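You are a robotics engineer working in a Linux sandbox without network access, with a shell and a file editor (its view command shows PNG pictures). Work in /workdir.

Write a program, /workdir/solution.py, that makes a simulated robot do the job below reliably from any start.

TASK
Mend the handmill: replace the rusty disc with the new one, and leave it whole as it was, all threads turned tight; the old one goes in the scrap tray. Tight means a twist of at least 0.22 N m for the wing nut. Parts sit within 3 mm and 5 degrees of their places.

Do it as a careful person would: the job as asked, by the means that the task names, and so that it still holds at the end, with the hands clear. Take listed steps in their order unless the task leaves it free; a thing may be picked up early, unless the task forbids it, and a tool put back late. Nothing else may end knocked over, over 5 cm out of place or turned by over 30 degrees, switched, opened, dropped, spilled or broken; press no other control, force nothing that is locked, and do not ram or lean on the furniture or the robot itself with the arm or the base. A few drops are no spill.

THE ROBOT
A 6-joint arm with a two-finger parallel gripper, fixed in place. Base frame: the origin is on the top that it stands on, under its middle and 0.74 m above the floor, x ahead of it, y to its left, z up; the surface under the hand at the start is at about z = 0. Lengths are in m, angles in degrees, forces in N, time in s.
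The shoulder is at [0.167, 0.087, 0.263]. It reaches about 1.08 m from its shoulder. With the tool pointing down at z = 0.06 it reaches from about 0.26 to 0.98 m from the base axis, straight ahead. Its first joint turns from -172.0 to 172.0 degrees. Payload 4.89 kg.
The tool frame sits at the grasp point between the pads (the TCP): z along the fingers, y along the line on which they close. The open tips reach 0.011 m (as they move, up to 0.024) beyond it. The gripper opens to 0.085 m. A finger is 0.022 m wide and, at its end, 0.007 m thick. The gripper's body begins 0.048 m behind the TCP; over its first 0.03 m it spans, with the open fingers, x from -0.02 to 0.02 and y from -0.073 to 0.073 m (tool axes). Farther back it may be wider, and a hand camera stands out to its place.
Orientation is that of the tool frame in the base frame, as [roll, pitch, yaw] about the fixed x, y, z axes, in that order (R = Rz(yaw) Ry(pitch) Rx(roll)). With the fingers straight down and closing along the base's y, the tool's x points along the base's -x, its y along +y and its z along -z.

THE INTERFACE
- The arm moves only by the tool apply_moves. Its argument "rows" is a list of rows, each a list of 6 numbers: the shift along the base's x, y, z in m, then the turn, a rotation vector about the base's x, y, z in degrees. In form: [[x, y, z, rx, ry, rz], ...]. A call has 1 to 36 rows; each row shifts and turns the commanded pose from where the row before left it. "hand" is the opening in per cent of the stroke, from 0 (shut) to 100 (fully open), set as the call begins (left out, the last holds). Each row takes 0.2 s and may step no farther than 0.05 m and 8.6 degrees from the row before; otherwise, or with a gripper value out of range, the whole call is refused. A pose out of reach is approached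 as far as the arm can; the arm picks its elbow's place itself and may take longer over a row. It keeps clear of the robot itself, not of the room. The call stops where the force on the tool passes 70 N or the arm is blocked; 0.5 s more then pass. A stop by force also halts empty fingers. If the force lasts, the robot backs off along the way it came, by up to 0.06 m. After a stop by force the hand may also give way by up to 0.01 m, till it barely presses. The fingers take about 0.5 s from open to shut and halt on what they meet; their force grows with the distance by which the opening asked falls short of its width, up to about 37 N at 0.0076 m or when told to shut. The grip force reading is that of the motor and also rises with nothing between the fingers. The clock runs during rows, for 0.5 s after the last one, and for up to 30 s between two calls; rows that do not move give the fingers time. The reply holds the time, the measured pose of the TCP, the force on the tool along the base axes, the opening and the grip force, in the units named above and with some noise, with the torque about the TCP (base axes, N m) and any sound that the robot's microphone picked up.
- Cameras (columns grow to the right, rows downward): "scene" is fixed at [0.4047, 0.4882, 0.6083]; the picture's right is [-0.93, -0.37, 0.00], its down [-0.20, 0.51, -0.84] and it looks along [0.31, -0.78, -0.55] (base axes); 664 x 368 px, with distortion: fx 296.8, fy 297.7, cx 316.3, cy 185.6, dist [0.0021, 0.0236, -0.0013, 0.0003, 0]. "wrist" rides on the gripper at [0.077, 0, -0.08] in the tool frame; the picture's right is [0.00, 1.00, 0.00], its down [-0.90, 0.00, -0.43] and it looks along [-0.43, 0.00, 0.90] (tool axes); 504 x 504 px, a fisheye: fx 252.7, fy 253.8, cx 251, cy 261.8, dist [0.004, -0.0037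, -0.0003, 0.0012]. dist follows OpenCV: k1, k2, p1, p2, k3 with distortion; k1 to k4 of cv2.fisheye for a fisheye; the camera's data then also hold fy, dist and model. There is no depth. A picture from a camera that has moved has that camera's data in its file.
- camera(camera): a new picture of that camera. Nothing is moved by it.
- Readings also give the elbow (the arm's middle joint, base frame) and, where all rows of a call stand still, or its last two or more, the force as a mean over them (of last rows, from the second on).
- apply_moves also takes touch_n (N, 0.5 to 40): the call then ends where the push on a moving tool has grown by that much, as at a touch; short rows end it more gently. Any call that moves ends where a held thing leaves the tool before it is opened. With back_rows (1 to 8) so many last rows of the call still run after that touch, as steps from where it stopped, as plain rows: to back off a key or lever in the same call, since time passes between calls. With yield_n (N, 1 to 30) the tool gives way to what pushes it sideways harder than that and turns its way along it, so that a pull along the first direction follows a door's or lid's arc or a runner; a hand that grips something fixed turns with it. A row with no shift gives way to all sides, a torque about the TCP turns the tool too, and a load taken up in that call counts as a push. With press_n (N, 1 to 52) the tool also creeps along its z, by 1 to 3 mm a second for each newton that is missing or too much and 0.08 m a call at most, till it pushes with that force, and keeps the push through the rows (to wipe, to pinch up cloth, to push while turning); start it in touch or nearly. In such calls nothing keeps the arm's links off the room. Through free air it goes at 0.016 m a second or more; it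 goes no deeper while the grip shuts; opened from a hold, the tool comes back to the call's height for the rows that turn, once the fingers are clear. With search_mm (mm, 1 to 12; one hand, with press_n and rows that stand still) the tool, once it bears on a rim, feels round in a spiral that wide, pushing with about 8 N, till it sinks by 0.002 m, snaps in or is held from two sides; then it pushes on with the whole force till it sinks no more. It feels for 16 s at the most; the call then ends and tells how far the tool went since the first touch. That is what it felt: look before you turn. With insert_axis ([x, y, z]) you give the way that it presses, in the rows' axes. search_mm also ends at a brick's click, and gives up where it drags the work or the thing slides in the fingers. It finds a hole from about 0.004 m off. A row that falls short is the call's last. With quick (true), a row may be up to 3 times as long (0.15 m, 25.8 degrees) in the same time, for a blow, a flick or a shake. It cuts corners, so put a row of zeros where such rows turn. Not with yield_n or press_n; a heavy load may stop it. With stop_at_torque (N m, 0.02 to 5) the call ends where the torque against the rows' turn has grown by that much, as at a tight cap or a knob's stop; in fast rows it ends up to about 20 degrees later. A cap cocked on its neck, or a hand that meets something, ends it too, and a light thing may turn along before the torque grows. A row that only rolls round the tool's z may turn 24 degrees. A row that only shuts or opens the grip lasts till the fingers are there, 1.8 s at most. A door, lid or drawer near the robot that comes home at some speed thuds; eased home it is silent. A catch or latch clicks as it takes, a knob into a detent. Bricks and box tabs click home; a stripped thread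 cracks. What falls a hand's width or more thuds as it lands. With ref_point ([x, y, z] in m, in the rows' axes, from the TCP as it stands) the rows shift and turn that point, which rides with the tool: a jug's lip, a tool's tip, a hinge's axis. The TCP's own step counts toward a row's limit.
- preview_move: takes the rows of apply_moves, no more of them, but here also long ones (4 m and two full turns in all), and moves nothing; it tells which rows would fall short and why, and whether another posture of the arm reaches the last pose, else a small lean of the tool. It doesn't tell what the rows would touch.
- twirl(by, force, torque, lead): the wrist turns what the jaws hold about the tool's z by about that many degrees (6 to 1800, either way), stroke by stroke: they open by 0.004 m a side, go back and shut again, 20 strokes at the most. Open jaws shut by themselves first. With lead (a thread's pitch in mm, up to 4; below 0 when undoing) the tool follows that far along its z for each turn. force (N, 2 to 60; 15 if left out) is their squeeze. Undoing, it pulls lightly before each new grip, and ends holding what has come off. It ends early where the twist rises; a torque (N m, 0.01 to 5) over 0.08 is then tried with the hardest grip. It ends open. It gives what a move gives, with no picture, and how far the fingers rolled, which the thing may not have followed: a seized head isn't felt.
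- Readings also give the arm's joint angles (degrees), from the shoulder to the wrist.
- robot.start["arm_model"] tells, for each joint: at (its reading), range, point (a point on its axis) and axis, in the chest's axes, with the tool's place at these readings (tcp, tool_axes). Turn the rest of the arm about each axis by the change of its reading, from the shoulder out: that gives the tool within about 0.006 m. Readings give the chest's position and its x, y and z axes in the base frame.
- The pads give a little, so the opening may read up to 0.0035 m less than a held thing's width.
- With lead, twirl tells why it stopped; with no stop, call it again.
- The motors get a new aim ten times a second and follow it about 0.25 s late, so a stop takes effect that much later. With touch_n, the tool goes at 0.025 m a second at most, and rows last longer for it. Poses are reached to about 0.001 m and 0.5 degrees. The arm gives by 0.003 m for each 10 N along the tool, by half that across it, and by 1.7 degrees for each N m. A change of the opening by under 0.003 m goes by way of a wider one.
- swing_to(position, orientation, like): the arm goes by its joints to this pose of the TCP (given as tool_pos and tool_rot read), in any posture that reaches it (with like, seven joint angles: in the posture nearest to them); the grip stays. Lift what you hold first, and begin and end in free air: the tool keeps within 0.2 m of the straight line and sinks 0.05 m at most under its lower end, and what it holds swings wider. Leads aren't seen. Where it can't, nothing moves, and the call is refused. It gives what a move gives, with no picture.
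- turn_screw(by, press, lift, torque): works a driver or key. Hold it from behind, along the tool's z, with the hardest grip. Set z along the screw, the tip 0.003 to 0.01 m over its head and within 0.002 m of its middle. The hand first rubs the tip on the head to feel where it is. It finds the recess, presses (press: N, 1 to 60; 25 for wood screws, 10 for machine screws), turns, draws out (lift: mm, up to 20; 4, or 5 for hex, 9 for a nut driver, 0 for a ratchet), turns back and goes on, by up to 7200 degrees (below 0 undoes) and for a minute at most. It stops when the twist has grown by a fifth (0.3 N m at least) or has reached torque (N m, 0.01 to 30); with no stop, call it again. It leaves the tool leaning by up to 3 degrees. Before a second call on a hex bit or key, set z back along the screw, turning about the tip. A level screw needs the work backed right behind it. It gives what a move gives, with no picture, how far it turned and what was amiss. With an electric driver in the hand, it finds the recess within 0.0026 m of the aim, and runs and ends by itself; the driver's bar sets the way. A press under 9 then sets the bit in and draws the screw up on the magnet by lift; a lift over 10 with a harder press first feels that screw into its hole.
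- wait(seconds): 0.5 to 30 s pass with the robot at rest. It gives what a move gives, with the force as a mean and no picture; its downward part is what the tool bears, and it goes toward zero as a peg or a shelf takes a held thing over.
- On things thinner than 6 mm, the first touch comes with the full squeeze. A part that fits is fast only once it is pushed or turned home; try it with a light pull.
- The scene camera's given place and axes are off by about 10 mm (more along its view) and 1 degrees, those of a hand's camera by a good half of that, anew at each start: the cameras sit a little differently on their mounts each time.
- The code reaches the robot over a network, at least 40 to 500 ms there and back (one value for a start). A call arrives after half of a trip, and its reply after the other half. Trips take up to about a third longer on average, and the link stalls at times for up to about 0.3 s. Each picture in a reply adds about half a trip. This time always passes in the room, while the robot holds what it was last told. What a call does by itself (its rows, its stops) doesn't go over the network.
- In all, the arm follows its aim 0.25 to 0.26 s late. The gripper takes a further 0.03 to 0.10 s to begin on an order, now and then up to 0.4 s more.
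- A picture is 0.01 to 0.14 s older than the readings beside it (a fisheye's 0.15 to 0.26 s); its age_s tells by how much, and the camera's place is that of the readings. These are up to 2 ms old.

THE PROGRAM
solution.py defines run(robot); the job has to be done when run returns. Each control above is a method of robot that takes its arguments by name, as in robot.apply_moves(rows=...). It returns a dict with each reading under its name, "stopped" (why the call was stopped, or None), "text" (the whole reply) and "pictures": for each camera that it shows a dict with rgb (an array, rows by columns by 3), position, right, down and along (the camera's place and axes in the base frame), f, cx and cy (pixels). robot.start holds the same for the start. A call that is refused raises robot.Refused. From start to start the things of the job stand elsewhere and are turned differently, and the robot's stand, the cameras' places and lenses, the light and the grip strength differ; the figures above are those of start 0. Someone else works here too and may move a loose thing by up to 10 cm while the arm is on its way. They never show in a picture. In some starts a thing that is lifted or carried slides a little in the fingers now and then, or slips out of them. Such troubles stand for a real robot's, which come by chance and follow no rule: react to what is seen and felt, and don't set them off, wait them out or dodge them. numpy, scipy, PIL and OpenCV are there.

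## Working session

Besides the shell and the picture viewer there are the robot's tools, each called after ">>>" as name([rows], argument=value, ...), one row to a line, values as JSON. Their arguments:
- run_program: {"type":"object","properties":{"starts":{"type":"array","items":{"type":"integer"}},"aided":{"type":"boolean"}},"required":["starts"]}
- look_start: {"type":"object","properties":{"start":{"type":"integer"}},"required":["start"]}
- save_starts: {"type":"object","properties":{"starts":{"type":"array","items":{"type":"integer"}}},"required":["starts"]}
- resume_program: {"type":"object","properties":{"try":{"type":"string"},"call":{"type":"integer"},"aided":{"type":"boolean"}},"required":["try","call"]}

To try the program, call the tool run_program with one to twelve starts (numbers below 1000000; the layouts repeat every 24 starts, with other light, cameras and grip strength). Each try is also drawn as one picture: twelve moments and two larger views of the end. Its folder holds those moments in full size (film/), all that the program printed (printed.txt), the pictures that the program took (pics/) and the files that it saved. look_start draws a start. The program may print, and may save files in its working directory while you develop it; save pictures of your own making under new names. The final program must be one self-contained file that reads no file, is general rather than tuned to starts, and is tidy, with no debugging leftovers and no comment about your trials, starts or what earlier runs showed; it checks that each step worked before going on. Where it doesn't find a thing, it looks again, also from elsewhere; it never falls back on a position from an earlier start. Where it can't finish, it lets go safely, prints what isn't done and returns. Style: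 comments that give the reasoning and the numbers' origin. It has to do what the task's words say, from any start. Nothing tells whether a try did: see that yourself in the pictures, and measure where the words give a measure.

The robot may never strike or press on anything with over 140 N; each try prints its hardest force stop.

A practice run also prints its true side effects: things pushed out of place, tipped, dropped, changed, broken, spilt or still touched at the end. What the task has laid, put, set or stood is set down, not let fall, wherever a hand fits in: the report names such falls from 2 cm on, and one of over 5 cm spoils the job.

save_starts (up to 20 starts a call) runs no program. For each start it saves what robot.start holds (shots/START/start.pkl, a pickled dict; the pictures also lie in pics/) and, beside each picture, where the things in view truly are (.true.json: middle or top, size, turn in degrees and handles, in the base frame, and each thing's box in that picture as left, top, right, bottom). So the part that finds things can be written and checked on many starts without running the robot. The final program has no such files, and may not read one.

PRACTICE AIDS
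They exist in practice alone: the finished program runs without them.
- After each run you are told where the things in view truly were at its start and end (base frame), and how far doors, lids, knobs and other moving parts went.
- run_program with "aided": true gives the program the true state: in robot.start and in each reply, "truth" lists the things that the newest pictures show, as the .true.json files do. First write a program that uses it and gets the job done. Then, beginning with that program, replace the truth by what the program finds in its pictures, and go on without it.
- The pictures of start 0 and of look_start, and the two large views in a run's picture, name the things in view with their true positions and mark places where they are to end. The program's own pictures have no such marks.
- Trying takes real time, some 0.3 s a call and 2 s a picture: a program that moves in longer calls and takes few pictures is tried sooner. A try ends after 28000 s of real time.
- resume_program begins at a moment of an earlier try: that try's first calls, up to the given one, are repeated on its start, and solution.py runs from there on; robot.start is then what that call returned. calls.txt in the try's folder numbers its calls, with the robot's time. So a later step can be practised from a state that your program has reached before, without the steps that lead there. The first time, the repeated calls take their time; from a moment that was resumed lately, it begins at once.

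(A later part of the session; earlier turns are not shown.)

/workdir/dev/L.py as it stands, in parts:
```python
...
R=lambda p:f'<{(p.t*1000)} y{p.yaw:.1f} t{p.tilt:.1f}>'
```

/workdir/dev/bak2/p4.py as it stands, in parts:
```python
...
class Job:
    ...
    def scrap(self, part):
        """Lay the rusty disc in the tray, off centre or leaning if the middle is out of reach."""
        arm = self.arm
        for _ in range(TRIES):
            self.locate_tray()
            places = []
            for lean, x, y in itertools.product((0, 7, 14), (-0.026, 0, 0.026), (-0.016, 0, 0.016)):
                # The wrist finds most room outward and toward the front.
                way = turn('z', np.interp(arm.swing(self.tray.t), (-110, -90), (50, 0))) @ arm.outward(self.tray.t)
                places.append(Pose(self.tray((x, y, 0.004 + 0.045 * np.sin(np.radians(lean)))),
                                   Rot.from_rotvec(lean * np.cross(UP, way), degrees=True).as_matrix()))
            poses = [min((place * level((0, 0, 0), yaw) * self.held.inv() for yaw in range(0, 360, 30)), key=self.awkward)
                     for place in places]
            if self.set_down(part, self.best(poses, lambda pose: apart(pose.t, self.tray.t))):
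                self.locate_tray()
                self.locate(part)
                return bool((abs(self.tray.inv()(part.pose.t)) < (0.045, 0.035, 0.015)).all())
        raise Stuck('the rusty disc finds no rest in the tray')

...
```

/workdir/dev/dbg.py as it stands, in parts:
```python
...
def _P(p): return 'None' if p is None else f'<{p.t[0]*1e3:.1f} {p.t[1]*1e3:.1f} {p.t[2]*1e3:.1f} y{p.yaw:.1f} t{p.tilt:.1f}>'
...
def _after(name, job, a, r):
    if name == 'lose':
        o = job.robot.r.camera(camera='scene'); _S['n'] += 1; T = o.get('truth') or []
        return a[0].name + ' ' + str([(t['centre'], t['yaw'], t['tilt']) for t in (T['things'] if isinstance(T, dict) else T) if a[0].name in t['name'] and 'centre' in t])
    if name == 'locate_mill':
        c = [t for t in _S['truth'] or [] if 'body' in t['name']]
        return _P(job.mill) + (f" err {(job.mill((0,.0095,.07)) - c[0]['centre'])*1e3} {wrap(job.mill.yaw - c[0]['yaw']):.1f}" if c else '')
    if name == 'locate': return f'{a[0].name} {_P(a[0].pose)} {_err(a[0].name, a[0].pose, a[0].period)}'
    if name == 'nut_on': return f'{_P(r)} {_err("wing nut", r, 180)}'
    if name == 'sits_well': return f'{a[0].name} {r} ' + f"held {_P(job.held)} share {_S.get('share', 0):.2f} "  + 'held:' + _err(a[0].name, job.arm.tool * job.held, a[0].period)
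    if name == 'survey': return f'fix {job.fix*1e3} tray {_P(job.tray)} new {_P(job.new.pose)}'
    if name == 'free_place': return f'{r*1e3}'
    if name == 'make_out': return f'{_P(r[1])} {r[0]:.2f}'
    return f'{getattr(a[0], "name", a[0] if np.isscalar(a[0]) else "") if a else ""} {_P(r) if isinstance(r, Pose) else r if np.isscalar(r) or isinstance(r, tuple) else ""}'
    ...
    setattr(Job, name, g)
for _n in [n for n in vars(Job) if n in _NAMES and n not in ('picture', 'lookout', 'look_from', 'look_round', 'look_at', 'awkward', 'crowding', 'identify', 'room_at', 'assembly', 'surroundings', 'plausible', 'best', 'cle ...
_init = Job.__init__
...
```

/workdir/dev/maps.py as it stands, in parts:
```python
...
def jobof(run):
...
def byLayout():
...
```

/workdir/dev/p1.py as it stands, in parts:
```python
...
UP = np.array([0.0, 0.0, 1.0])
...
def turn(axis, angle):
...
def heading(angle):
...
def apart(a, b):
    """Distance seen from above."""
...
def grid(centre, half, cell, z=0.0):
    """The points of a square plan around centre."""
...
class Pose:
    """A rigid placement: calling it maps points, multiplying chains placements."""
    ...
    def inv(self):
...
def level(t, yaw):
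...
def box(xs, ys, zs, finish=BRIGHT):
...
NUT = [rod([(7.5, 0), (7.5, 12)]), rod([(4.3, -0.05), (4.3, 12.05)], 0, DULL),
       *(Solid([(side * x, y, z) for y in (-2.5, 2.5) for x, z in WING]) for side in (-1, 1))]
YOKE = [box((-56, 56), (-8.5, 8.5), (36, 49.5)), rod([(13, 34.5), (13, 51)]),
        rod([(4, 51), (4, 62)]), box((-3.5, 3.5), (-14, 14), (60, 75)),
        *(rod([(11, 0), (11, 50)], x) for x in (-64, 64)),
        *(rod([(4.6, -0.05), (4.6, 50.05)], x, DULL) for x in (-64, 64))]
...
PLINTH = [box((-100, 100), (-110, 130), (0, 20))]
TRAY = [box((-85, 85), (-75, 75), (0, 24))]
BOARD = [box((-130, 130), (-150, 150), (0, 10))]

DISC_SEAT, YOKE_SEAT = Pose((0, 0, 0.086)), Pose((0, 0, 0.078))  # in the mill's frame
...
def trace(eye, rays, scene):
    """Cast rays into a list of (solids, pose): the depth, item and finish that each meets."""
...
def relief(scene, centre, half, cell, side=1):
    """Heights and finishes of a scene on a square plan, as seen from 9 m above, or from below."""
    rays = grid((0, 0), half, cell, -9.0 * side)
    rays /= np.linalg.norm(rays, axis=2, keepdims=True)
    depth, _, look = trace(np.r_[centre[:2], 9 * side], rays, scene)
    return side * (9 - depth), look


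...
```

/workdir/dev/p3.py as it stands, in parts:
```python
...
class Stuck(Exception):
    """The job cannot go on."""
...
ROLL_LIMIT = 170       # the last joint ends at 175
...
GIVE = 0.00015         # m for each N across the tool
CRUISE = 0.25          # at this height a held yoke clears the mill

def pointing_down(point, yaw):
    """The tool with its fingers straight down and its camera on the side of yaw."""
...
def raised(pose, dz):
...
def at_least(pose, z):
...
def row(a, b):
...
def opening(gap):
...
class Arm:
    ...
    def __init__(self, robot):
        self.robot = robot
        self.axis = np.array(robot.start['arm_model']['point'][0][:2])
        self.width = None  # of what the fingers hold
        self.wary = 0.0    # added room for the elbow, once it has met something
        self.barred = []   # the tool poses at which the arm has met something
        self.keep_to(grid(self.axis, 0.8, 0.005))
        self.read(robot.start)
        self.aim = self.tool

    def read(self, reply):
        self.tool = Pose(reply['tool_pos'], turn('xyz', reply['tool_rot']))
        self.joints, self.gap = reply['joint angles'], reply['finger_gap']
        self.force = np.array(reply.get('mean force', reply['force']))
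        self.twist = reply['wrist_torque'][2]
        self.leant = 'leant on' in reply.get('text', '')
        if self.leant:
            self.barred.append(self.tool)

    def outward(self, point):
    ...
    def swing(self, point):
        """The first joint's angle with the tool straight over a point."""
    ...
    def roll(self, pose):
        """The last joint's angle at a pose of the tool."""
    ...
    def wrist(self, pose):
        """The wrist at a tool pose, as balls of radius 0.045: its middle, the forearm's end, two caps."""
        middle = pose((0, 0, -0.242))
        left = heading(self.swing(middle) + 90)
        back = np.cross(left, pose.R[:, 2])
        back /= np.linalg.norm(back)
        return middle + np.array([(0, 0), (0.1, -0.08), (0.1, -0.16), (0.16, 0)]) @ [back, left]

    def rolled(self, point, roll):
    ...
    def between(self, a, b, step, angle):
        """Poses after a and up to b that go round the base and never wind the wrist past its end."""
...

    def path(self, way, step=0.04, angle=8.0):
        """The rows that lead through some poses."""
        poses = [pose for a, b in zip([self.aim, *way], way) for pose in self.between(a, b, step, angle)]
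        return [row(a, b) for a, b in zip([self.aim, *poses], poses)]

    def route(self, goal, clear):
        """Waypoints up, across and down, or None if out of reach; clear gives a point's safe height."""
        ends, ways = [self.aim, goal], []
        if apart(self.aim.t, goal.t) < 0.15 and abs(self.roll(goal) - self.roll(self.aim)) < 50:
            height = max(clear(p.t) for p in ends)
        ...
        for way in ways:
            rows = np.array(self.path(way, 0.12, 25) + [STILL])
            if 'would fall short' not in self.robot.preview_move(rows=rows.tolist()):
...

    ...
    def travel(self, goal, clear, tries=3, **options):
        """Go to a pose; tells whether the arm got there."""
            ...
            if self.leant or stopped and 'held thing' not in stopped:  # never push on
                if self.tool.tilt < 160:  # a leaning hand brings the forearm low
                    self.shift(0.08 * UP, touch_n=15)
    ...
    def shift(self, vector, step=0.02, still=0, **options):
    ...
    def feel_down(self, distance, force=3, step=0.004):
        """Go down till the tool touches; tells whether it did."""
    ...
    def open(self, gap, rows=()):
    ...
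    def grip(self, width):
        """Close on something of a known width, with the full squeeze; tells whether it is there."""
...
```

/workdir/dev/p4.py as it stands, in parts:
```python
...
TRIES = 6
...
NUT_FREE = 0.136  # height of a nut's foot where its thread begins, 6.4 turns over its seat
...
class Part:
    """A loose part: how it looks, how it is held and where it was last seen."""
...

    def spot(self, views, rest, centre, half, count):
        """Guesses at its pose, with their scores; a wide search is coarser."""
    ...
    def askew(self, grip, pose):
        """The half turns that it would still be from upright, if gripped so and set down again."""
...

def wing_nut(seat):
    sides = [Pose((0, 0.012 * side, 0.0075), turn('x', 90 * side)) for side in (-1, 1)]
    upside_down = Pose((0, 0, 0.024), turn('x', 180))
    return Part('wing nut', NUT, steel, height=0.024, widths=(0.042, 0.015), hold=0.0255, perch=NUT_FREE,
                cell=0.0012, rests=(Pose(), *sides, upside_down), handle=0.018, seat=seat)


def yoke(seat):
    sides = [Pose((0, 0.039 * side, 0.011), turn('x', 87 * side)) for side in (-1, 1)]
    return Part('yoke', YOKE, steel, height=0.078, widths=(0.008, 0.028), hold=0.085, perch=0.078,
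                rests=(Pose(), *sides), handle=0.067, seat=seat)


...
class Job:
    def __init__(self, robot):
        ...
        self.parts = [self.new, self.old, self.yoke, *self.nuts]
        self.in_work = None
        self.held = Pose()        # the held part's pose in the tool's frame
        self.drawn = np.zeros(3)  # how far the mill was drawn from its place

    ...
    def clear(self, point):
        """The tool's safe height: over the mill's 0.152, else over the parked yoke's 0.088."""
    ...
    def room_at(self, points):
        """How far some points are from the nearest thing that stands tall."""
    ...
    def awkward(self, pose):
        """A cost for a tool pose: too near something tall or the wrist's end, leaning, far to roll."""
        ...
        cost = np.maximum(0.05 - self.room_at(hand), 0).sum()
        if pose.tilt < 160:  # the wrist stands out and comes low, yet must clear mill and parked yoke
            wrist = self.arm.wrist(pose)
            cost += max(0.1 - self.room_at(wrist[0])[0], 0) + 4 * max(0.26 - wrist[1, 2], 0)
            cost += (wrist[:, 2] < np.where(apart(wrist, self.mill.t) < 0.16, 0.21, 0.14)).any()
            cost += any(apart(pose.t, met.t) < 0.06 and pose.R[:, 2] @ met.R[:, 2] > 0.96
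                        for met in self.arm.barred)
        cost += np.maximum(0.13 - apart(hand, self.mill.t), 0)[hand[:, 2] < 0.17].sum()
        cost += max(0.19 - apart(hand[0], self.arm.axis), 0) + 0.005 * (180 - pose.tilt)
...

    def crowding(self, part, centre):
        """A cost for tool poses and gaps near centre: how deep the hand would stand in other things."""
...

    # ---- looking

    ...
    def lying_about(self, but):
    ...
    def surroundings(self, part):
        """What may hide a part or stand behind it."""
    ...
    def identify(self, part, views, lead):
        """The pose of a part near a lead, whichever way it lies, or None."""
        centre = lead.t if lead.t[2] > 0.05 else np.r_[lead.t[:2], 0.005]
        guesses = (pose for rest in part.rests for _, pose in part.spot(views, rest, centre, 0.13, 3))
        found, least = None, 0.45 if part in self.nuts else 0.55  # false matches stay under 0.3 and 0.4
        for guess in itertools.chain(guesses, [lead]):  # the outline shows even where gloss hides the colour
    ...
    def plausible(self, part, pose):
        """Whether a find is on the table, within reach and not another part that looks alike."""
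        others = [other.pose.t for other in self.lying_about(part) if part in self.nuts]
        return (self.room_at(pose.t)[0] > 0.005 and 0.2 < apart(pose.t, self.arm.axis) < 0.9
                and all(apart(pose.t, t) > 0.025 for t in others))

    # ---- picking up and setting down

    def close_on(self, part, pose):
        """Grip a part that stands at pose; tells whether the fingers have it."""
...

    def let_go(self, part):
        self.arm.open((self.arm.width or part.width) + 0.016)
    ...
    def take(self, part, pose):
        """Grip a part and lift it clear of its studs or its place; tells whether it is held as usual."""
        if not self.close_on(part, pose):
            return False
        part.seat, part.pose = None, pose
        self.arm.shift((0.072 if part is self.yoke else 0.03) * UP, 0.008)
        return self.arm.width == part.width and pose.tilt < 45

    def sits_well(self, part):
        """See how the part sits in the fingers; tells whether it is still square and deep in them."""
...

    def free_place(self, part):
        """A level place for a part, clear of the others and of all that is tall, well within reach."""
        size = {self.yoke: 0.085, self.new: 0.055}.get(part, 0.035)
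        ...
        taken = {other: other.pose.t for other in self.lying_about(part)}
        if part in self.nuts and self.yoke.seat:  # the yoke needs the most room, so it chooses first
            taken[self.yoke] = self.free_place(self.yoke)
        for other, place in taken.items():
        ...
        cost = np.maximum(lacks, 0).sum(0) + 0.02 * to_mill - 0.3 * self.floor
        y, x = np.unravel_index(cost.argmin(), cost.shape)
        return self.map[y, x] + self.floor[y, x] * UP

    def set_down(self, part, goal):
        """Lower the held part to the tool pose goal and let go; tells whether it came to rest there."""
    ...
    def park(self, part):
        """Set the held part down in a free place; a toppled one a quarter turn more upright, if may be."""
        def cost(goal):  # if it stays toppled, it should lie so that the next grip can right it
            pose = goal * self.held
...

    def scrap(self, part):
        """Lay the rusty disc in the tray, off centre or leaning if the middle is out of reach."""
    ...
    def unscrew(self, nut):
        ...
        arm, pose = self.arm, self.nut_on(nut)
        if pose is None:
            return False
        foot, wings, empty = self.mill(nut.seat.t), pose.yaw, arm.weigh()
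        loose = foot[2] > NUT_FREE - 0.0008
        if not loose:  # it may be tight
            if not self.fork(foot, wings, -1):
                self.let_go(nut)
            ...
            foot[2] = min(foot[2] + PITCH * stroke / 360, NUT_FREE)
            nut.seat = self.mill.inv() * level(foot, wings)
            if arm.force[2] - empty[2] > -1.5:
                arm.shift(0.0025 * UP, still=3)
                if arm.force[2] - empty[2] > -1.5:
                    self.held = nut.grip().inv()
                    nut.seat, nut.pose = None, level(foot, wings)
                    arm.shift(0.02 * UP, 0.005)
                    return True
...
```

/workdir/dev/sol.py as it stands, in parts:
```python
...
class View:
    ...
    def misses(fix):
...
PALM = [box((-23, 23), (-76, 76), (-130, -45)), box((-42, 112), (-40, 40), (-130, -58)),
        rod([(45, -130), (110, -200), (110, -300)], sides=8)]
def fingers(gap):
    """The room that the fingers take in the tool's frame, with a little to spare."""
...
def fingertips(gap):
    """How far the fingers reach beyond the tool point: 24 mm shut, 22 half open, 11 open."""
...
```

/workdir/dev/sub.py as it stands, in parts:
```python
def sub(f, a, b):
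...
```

View /workdir/dev/o.png

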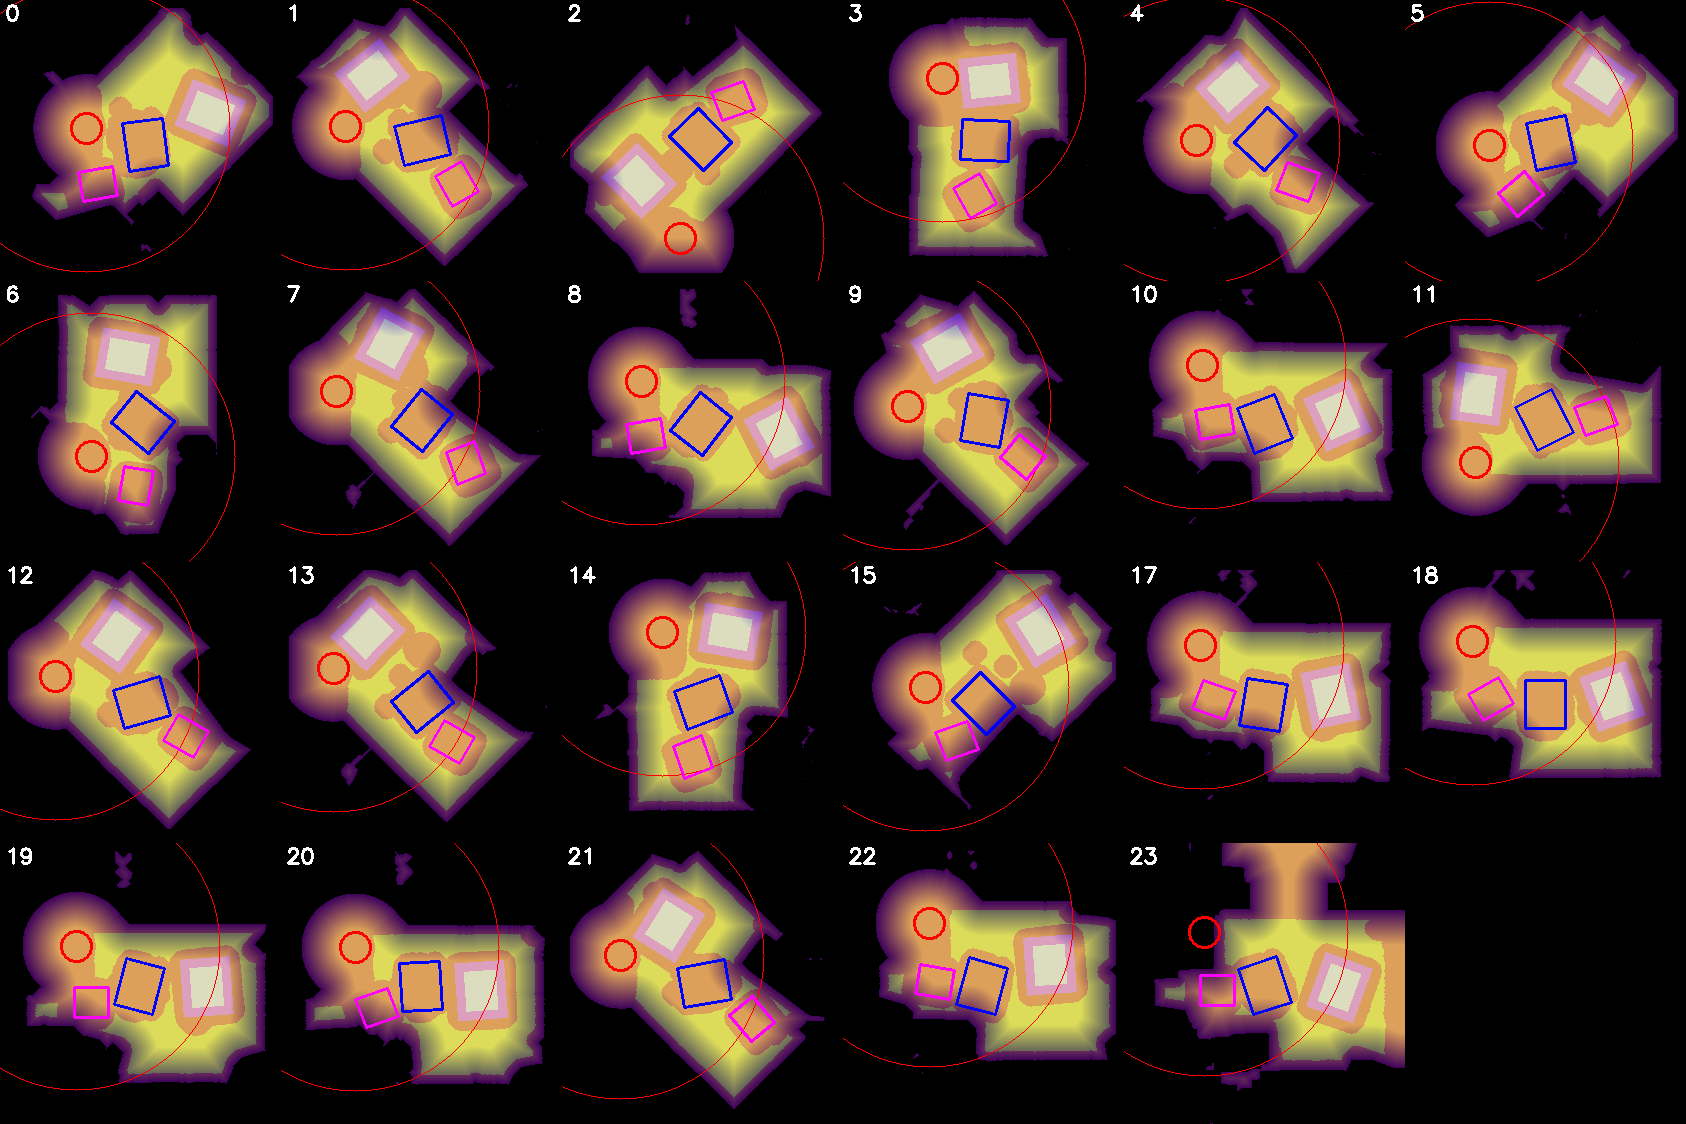

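```bash
cd /workdir/dev; cp p1.py p1_052.py; python3 - <<'E'
from sub import sub
# ---- p1
sub('p1.py', '''BOARD = [''', '''RIM = [box(xs, ys, (0, 24)) for s in (-1, 1)
       for xs, ys in (((78 * s, 85 * s), (-75, 75)), ((-85, 85), (68 * s, 75 * s)))]
BOARD = [''')
sub('p1.py', '''    """Heights and finishes of a scene on a square plan, as seen from 9 m above, or from below."""
    rays = grid((0, 0), half, cell, -9.0 * side)
    rays /= np.linalg.norm(rays, axis=2, keepdims=True)
    depth, _, look = trace(np.r_[centre[:2], 9 * side], rays, scene)
    return side * (9 - depth), look
''', '''    """Heights and finishes of a scene on a square plan, as seen from far above, or from below."""
    rays = grid((0, 0), half, cell, -900.0 * side)
    rays /= np.linalg.norm(rays, axis=2, keepdims=True)
    depth, _, look = trace(np.r_[centre[:2], 900 * side], rays, scene)
    return side * (900 - depth), look
''')
# ---- p3
sub('p3.py', '''        self.barred = []   # the tool poses at which the arm has met something
''', '')
sub('p3.py', '''        if self.leant:
            self.barred.append(self.tool)
''', '')
sub('p3.py', '''        """The wrist at a tool pose, as balls of radius 0.045: its middle, the forearm's end, two caps."""
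        middle = pose((0, 0, -0.242))
        left = heading(self.swing(middle) + 90)
        back = np.cross(left, pose.R[:, 2])
        back /= np.linalg.norm(back)
        return middle + np.array([(0, 0), (0.1, -0.08), (0.1, -0.16), (0.16, 0)]) @ [back, left]
''', '''        """The wrist at a tool pose, as balls of radius 0.045: the forearm's end, its middle, three caps."""
        middle = pose((0, 0, -0.242))
        left = heading(self.swing(middle) + 90)
        back = np.cross(left, pose.R[:, 2])
        offsets = np.array([(0.1, -0.08, 0), (0, 0, 0), (0.1, -0.16, 0), (0.16, 0, 0), (0, 0, -0.05)])
        return middle + offsets @ [back / np.linalg.norm(back), left, pose.R[:, 2]]
''')
sub('p3.py', '''    def path(self, way, step=0.04, angle=8.0):
        """The rows that lead through some poses."""
        poses = [pose for a, b in zip([self.aim, *way], way) for pose in self.between(a, b, step, angle)]
        return [row(a, b) for a, b in zip([self.aim, *poses], poses)]
''', '''    def path(self, way, step=0.04, angle=8.0, leaning=(0.01, 2.5)):
        """The rows that lead through some poses; slowly where the hand leans and the wrist stands out."""
        poses = [pose for a, b in zip([self.aim, *way], way)
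                 for pose in self.between(a, b, *(leaning if min(a.tilt, b.tilt) < ERECT else (step, angle)))]
        return [row(a, b) for a, b in zip([self.aim, *poses], poses)]
''')
sub('p3.py', 'self.path(way, 0.12, 25) +', 'self.path(way, 0.12, 25, (0.12, 25)) +')
sub('p3.py', 'if self.tool.tilt < 160:  # a leaning', 'if self.tool.tilt < ERECT:  # a leaning')
sub('p3.py', '''CRUISE = 0.25 ''', '''ERECT = 160            # the tool's tilt is 180 straight down; under this the hand counts as leaning
CRUISE = 0.25 ''')
# ---- p4
sub('p4.py', '''        if pose.tilt < 160:  # the wrist stands out and comes low, yet must clear mill and parked yoke
            wrist = self.arm.wrist(pose)
            cost += max(0.1 - self.room_at(wrist[0])[0], 0) + 4 * max(0.26 - wrist[1, 2], 0)
            cost += (wrist[:, 2] < np.where(apart(wrist, self.mill.t) < 0.16, 0.21, 0.14)).any()
            cost += any(apart(pose.t, met.t) < 0.06 and pose.R[:, 2] @ met.R[:, 2] > 0.96
                        for met in self.arm.barred)
''', '''        if pose.tilt < ERECT:  # the wrist feels nothing, so it must clear walls, mill and parked yoke
            wrist = self.arm.wrist(pose)
            room = self.room_at(wrist).min()
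            if room < 0.07 or (wrist[:, 2] < np.where(apart(wrist, self.mill.t) < 0.16, 0.21, 0.14)).any():
                return np.inf
            cost += 2 * max(0.12 - room, 0) + 2 * max(0.26 - wrist[0, 2], 0)
''')
s=open('p4.py').read()
a=s.index('    def crowding(self'); b=s.index('    # ---- looking')
s=s[:a]+'''    def relief(self, scene, side=1):
        return relief(scene, self.map.mean((0, 1)), 0.7, 0.005, side)[0]

    def obstacles(self, part, foot):
        """The heights on the map of what stands higher than a part's foot, with 5 mm to spare all round."""
        tops = self.relief(self.surroundings(part) + [(PLINTH, self.mill), (RIM, self.tray)])
        tops = ndimage.maximum_filter(np.maximum.reduce([tops, self.floor, 0.2 * (self.clearance == 0)]), 3)
        return np.where(tops > foot + 0.005, tops, -1)

    def crowding(self, tops, pose, gap):
        """A cost for a tool pose and a gap: 0, or over 1 if the hand would stand in an obstacle."""
        depth = (tops - self.relief([(PALM + fingers(gap), pose)], -1)).max()
        return 1 + 10 * depth if depth > 0 else 0

    def best(self, poses, extra=lambda pose: 0):
        """The least awkward of some tool poses that the arm can safely reach."""
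        costs = {pose: self.awkward(pose) + extra(pose) for pose in poses}
        for pose in sorted(costs, key=costs.get):
            allowed = costs[pose] < np.inf and abs(self.arm.roll(pose)) < ROLL_LIMIT + 3
            if allowed and self.arm.route(pose, self.clear):
                return pose
        raise Stuck('a place is out of reach')

'''+s[b:]
a=s.index('    def close_on(self'); b=s.index('    def let_go(self')
s=s[:a]+'''    def lies_low(self, part, pose):
        """Whether the fingers have to get right down beside a loose part."""
        return not part.seat and (part in self.nuts or pose.tilt > 45)

    def close_on(self, part, pose):
        """Grip a part that stands at pose; tells whether the fingers have it."""
        arm, widths, tops = self.arm, part.grips(pose), self.obstacles(part, part.foot(pose))

        def cost(goal):
            crowding = self.crowding(tops, goal, widths[goal] + 0.018)
            if crowding and self.lies_low(part, pose):
                return np.inf
            crosswise = widths[goal] != part.width  # only serves to get a part out of a tight place
            missed = sum((abs(row(goal, miss)) < np.repeat([0.008, 8], 3)).all() for miss in self.misses)
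            later = self.awkward(self.mill * YOKE_SEAT * pose.inv() * goal) if part is self.yoke else 0
            return crowding + 0.15 * crosswise + 0.2 * missed + part.askew(goal, pose) + min(later, 0.2)

        try:
            goal = self.best(widths, cost)
        except Stuck:
            return False
        # Beside a toppled part the table is felt for, as the pictures give heights only to some 4 mm.
        if self.come_down(raised(goal, -0.005 * (pose.tilt > 45)), widths[goal] + 0.018, part):
            arm.shift(0.002 * UP)
        if arm.tool.t[2] > goal.t[2] + 0.014 or not arm.grip(widths[goal]):
            self.misses.append(goal)
            self.let_go(part)
            return False
        # As they close, the fingers centre the part and square it.
        self.held = Pose(arm.tool.inv()(pose.t) * (1, 0, 1), goal.R.T @ pose.R)
        return True

    def come_down(self, goal, gap, part):
        """Bring the fingers down to a part, feeling the last stretch; tells whether they touched."""
        over = raised(goal, 0.03)
        if not part.seat and apart(goal.t, self.mill.t) < 0.2:  # beside the mill, feel all the way
            over = at_least(over, self.clear(over.t))
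        there = self.arm.travel(over, self.clear, hand=opening(gap))
        return there and self.arm.feel_down(over.t[2] - goal.t[2], 5, 0.005)

    def drag(self, part):
        """Draw a low part out of a tight place, under the tips of the shut fingers.

        The open hand needs 0.07 to all sides; nearer than 0.2 to the base axis the arm is in its own way.
        """
        arm, tops = self.arm, self.obstacles(part, part.foot(part.pose))
        middle = part.pose(part.height / 2 * UP)
        free = (tops < 0) & (self.clearance > 0.04) & (apart(self.map, arm.axis) > 0.2)
        roomy = self.map[0.005 * ndimage.distance_transform_edt(free) > 0.07]
        way = (roomy[apart(roomy, middle).argmin()] - middle) * (1, 1, 0)
        length = np.linalg.norm(way)
        if length < 0.01:
            return
        tip = middle + 0.004 * way / length + 0.007 * UP
        poses = [pointing_down(tip, yaw) * Pose(R=turn('y', lean)) * Pose((0, 0, -fingertips(0)))
                 for yaw in range(0, 360, 20) for lean in (0, 15, 30)]

        def cost(pose):
            end = Pose(pose.t + way, pose.R)
            return self.crowding(tops, pose, 0) + self.crowding(tops, end, 0) + self.awkward(end)

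        goal = self.best(poses, cost)
        if self.come_down(raised(goal, -0.007), 0, part) and arm.tool.t[2] < goal.t[2] + 0.012:
            arm.shift(way, 0.005, press_n=4, insert_axis=[0, 0, -1])  # the pads hold better than the wood
            part.pose = Pose(part.pose.t + way, part.pose.R)
        arm.shift(0.045 * UP)

'''+s[b:]
open('p4.py','w').write(s)
sub('p4.py', '''        if not self.close_on(part, pose):
            return False
        part.seat, part.pose = None, pose
''', '''        if not self.close_on(part, pose):
            if self.lies_low(part, pose):
                self.drag(part)
            return False
        part.seat, part.pose = None, pose
''')
sub('p4.py', '''        self.in_work = None
''', '''        self.in_work = None
        self.misses = []          # the tool poses at which a grip has failed
''')
sub('p4.py', '''    def spot(self, views, rest''', '''    def foot(self, pose):
        """The height of its lowest point."""
        return min(pose(solid.corners)[:, 2].min() for solid in self.solids)

    def spot(self, views, rest''')
sub('p4.py', '''def wing_nut(seat):
    sides = [Pose((0, 0.012 * side, 0.0075), turn('x', 90 * side)) for side in (-1, 1)]
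    upside_down = Pose((0, 0, 0.024), turn('x', 180))
    return Part('wing nut', NUT, steel, height=0.024, widths=(0.042, 0.015), hold=0.0255, perch=NUT_FREE,
                cell=0.0012, rests=(Pose(), *sides, upside_down), handle=0.018, seat=seat)


def yoke(seat):
    sides = [Pose((0, 0.039 * side, 0.011), turn('x', 87 * side)) for side in (-1, 1)]
    return Part('yoke', YOKE, steel, height=0.078, widths=(0.008, 0.028), hold=0.085, perch=0.078,
                rests=(Pose(), *sides), handle=0.067, seat=seat)
''', '''def tipped(tilt, middle, height):
    """A part tipped over about its x, so that a middle point of its axis is at this height."""
    return Pose(height * UP, turn('x', tilt)) * Pose(-middle * UP)


def wing_nut(seat):
    """It lies on its foot, on its hub's side, on its wings' tips, or on hub and wings at once."""
    ways = (0, 0.012), (-90, 0.0075), (90, 0.0075), (180, 0.012), (-113, 0.007), (113, 0.007)
    return Part('wing nut', NUT, steel, height=0.024, widths=(0.042, 0.015), hold=0.0255, perch=NUT_FREE,
                cell=0.0012, rests=tuple(tipped(tilt, 0.012, z) for tilt, z in ways), handle=0.018, seat=seat)


def yoke(seat):
    return Part('yoke', YOKE, steel, height=0.078, widths=(0.008, 0.028), hold=0.085, perch=0.078,
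                rests=(Pose(), tipped(-87, 0.039, 0.013), tipped(87, 0.039, 0.013)), handle=0.067, seat=seat)
''')
sub('p4.py', '''        centre = lead.t if lead.t[2] > 0.05 else np.r_[lead.t[:2], 0.005]
        guesses = (pose for rest in part.rests for _, pose in part.spot(views, rest, centre, 0.13, 3))
''', '''        heights = [lead.t[2] if lead.t[2] > 0.05 else 0.005]
        if part in self.nuts and apart(lead.t, self.mill.t) < 0.2:  # it may lie on the mill's plinth
            heights.append(0.02)
        guesses = (pose for rest in part.rests for z in heights
                   for _, pose in part.spot(views, rest, np.r_[lead.t[:2], z], 0.13, 3))
''')
sub('p4.py', '''        others = [other.pose.t for other in self.lying_about(part) if part in self.nuts]
        return (self.room_at(pose.t)[0] > 0.005 and 0.2 < apart(pose.t, self.arm.axis) < 0.9
                and all(apart(pose.t, t) > 0.025 for t in others))
''', '''        twins = [self.mill * nut.seat if nut.seat else nut.pose for nut in self.nuts
                 if part in self.nuts and nut is not part]
        return (self.room_at(pose.t)[0] > 0.005 and 0.2 < apart(pose.t, self.arm.axis) < 0.9
                and all(np.linalg.norm(pose.t - twin.t) > 0.025 for twin in twins))
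''')
sub('p4.py', '''    def free_place(self, part):
        """A level place for a part, clear of the others and of all that is tall, well within reach."""''',
'''    def free_places(self, part, count):
        """Level places for a part with their costs: clear of the rest and of all that is tall, in reach."""''')
sub('p4.py', "taken[self.yoke] = self.free_place(self.yoke)", "taken[self.yoke] = self.free_places(self.yoke, 1)[0][1]")
sub('p4.py', "if part in self.nuts and self.yoke.seat:  # the yoke", "if part in self.nuts and self.yoke.pose is None:  # the yoke")
sub('p4.py', '''        y, x = np.unravel_index(cost.argmin(), cost.shape)
        return self.map[y, x] + self.floor[y, x] * UP
''', '''        places = []
        for _ in range(count):
            y, x = np.unravel_index(cost.argmin(), cost.shape)
            places.append((cost[y, x], self.map[y, x] + self.floor[y, x] * UP))
            cost[apart(self.map, self.map[y, x]) < 0.035] = np.inf
        return places
''')
s=open('p4.py').read()
a=s.index('        def cost(goal):  # if it stays toppled'); b=s.index('    def scrap(self')
s=s[:a]+'''        def later(pose):  # if it stays toppled, it should lie so that the next grip can right it
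            grips = part.grips(pose)
            return min(self.awkward(grip) + part.askew(grip, pose) for grip in grips) if pose.tilt > 45 else 0

        for _ in range(TRIES):
            self.sits_well(part)
            rest, tops, costs = part.rest(self.held), self.obstacles(part, self.floor.max()), {}
            plain = rest.tilt < 45 and self.held.tilt > ERECT  # otherwise few places have room for the wrist
            for lack, place in self.free_places(part, 1 if plain else 50):
                for pose in (level(place, yaw) * rest for yaw in range(0, 360, 20)):
                    costs[pose * self.held.inv()] = 5 * lack + later(pose)
            goals = sorted(costs, key=lambda goal: costs[goal] + self.awkward(goal))[:60]
            goal = self.best(goals, lambda goal: costs[goal] + self.crowding(tops, goal, self.arm.gap + 0.018))
            if self.set_down(part, goal):
                return True
            self.flat = np.minimum(self.flat, apart(self.map, (goal * self.held).t) - 0.06)  # it is taken
            self.arm.shift(0.06 * UP)
        raise Stuck(f'there is no place for the {part.name}')

'''+s[b:]
open('p4.py','w').write(s)
sub('p4.py', '''        if pose is None:
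            return False
        foot, wings''', '''        if pose is None:
            if nut.pose:  # it has been loose, so it may have fallen off
                nut.leads = [self.mill * nut.seat]
                nut.seat, nut.pose = None, Pose(self.mill(nut.seat.t) * (1, 1, 0))
            return False
        foot, wings''')
sub('p4.py', '''            nut.seat = self.mill.inv() * level(foot, wings)
''', '''            nut.pose = level(foot, wings)
            nut.seat = self.mill.inv() * nut.pose
''')
sub('p4.py', '''                    self.held = nut.grip().inv()
                    nut.seat, nut.pose = None, level(foot, wings)
''', '''                    self.held, nut.seat = nut.grip().inv(), None
''')
sub('dbg.py', "if name == 'free_place': return f'{r*1e3}'", "if name == 'free_places': return f'{r[0][1]*1e3}'\n    if name == 'best': return _P(r) + f' awk {job.awkward(r):.2f}'")
sub('dbg.py', "'plausible', 'best', 'clear'", "'plausible', 'relief', 'obstacles', 'lies_low', 'come_down', 'clear'")
E
sh mk.sh final; python3 lint.py
cat > feas.py <<'E'
from maps import *
Rn=byLayout()
for k in sorted(Rn):
    if k==23: continue
    j=jobof(Rn[k]); out=[]
    for n in j.nuts: n.pose=Pose(j.free_places(n,1)[0][1]); n.seat=None
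    j.yoke.pose=Pose(j.free_places(j.yoke,1)[0][1]); j.yoke.seat=None
    for part in (j.nuts[0], j.yoke):
        pose=level((0.5,0,0),0)*part.rests[1]
        for lean in (-30,60):
            g=[g for g in part.grips(pose) if abs(180-g.tilt-abs(lean))<1 and part.askew(g,pose)<0.1][0]
            held=g.inv()*pose; rest=part.rest(held); t=time.time()
            C=[(5*lack+j.awkward(G),lack,G) for lack,place in j.free_places(part,50) for yaw in range(0,360,20) for G in [level(place,yaw)*rest*held.inv()]]
            ok=[c for c in C if c[0]<1.3 and 0.3<apart(j.arm.wrist(c[2])[1],j.arm.axis)<0.85]; ok.sort(key=lambda c:c[0])
            out.append(f'{part.name[-4:]}{lean}: n{len(ok):3d} '+(f'c{ok[0][0]:.2f} lack{ok[0][1]:.3f} room{j.room_at(j.arm.wrist(ok[0][2])).min():.2f}' if ok else '-'*25))
    print(f'{k:2d}',' | '.join(out), f'{time.time()-t:.1f}s')
t=time.time(); tops=j.obstacles(part,0); print(time.time()-t); t=time.time(); j.crowding(tops,g,0.05); print(time.time()-t)
E
python3 feas.py
```

```text
unused __call__
unused __mul__
unused run
1567 111
 0  nut-30: n235 c0.35 lack0.002 room0.13 |  nut60: n592 c0.16 lack0.002 room0.13 | yoke-30: n247 c0.31 lack0.005 room0.14 | yoke60: n616 c0.16 lack0.005 room0.14 0.4s
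 1  nut-30: n 74 c0.39 lack0.007 room0.12 |  nut60: n378 c0.18 lack0.006 room0.27 | yoke-30: n 84 c0.31 lack0.005 room0.16 | yoke60: n347 c0.18 lack0.008 room0.22 0.4s
 2  nut-30: n 49 c0.64 lack0.035 room0.11 |  nut60: n194 c0.33 lack0.035 room0.14 | yoke-30: n 60 c0.31 lack0.005 room0.14 | yoke60: n101 c0.20 lack0.005 room0.10 0.4s
 3  nut-30: n104 c0.45 lack0.021 room0.13 |  nut60: n360 c0.19 lack0.008 room0.15 | yoke-30: n 46 c0.49 lack0.006 room0.11 | yoke60: n283 c0.17 lack0.006 room0.17 0.4s
 4  nut-30: n 68 c0.40 lack0.010 room0.15 |  nut60: n273 c0.18 lack0.005 room0.12 | yoke-30: n 43 c0.45 lack0.006 room0.11 | yoke60: n318 c0.16 lack0.005 room0.19 0.4s
 5  nut-30: n171 c0.36 lack0.003 room0.18 |  nut60: n532 c0.17 lack0.003 room0.18 | yoke-30: n172 c0.31 lack0.005 room0.12 | yoke60: n429 c0.16 lack0.005 room0.14 0.4s
 6  nut-30: n107 c0.41 lack0.005 room0.15 |  nut60: n453 c0.18 lack0.005 room0.21 | yoke-30: n169 c0.30 lack0.003 room0.17 | yoke60: n568 c0.15 lack0.003 room0.18 0.4s
 7  nut-30: n 94 c0.38 lack0.006 room0.13 |  nut60: n398 c0.18 lack0.005 room0.21 | yoke-30: n120 c0.31 lack0.005 room0.13 | yoke60: n286 c0.16 lack0.005 room0.13 0.4s
 8  nut-30: n195 c0.36 lack0.002 room0.14 |  nut60: n372 c0.16 lack0.002 room0.22 | yoke-30: n194 c0.31 lack0.005 room0.14 | yoke60: n547 c0.16 lack0.005 room0.15 0.4s
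 9  nut-30: n 76 c0.43 lack0.016 room0.18 |  nut60: n311 c0.18 lack0.006 room0.16 | yoke-30: n124 c0.31 lack0.005 room0.13 | yoke60: n276 c0.16 lack0.005 room0.13 0.4s
10  nut-30: n246 c0.36 lack0.002 room0.15 |  nut60: n502 c0.16 lack0.002 room0.18 | yoke-30: n184 c0.31 lack0.005 room0.17 | yoke60: n421 c0.16 lack0.005 room0.13 0.4s
11  nut-30: n 81 c0.41 lack0.013 room0.15 |  nut60: n434 c0.18 lack0.005 room0.15 | yoke-30: n104 c0.31 lack0.005 room0.15 | yoke60: n240 c0.19 lack0.005 room0.11 0.4s
12  nut-30: n 75 c0.43 lack0.005 room0.11 |  nut60: n339 c0.19 lack0.006 room0.13 | yoke-30: n126 c0.31 lack0.005 room0.15 | yoke60: n283 c0.16 lack0.005 room0.13 0.4s
13  nut-30: n119 c0.40 lack0.005 room0.13 |  nut60: n314 c0.19 lack0.005 room0.13 | yoke-30: n130 c0.33 lack0.009 room0.13 | yoke60: n412 c0.18 lack0.009 room0.27 0.4s
14  nut-30: n130 c0.56 lack0.042 room0.14 |  nut60: n394 c0.36 lack0.042 room0.20 | yoke-30: n 39 c0.37 lack0.006 room0.10 | yoke60: n340 c0.16 lack0.005 room0.23 0.4s
15  nut-30: n178 c0.39 lack0.005 room0.20 |  nut60: n453 c0.18 lack0.005 room0.15 | yoke-30: n193 c0.31 lack0.005 room0.13 | yoke60: n536 c0.16 lack0.005 room0.16 0.4s
17  nut-30: n180 c0.39 lack0.005 room0.22 |  nut60: n363 c0.18 lack0.005 room0.20 | yoke-30: n220 c0.30 lack0.003 room0.18 | yoke60: n528 c0.15 lack0.003 room0.22 0.4s
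18  nut-30: n215 c0.35 lack0.002 room0.18 |  nut60: n500 c0.16 lack0.002 room0.21 | yoke-30: n188 c0.31 lack0.005 room0.19 | yoke60: n449 c0.16 lack0.005 room0.13 0.4s
19  nut-30: n155 c0.39 lack0.006 room0.15 |  nut60: n292 c0.18 lack0.005 room0.12 | yoke-30: n178 c0.30 lack0.003 room0.16 | yoke60: n488 c0.15 lack0.003 room0.17 0.4s
20  nut-30: n161 c0.37 lack0.002 room0.12 |  nut60: n388 c0.16 lack0.002 room0.25 | yoke-30: n150 c0.31 lack0.005 room0.16 | yoke60: n333 c0.16 lack0.005 room0.13 0.4s
21  nut-30: n 92 c0.40 lack0.012 room0.13 |  nut60: n411 c0.19 lack0.007 room0.16 | yoke-30: n135 c0.31 lack0.005 room0.14 | yoke60: n290 c0.16 lack0.005 room0.12 0.7s
22  nut-30: n232 c0.36 lack0.003 room0.17 |  nut60: n502 c0.17 lack0.003 room0.18 | yoke-30: n159 c0.31 lack0.005 room0.12 | yoke60: n430 c0.16 lack0.005 room0.15 0.8s
0.03342080116271973
0.00899815559387207
```

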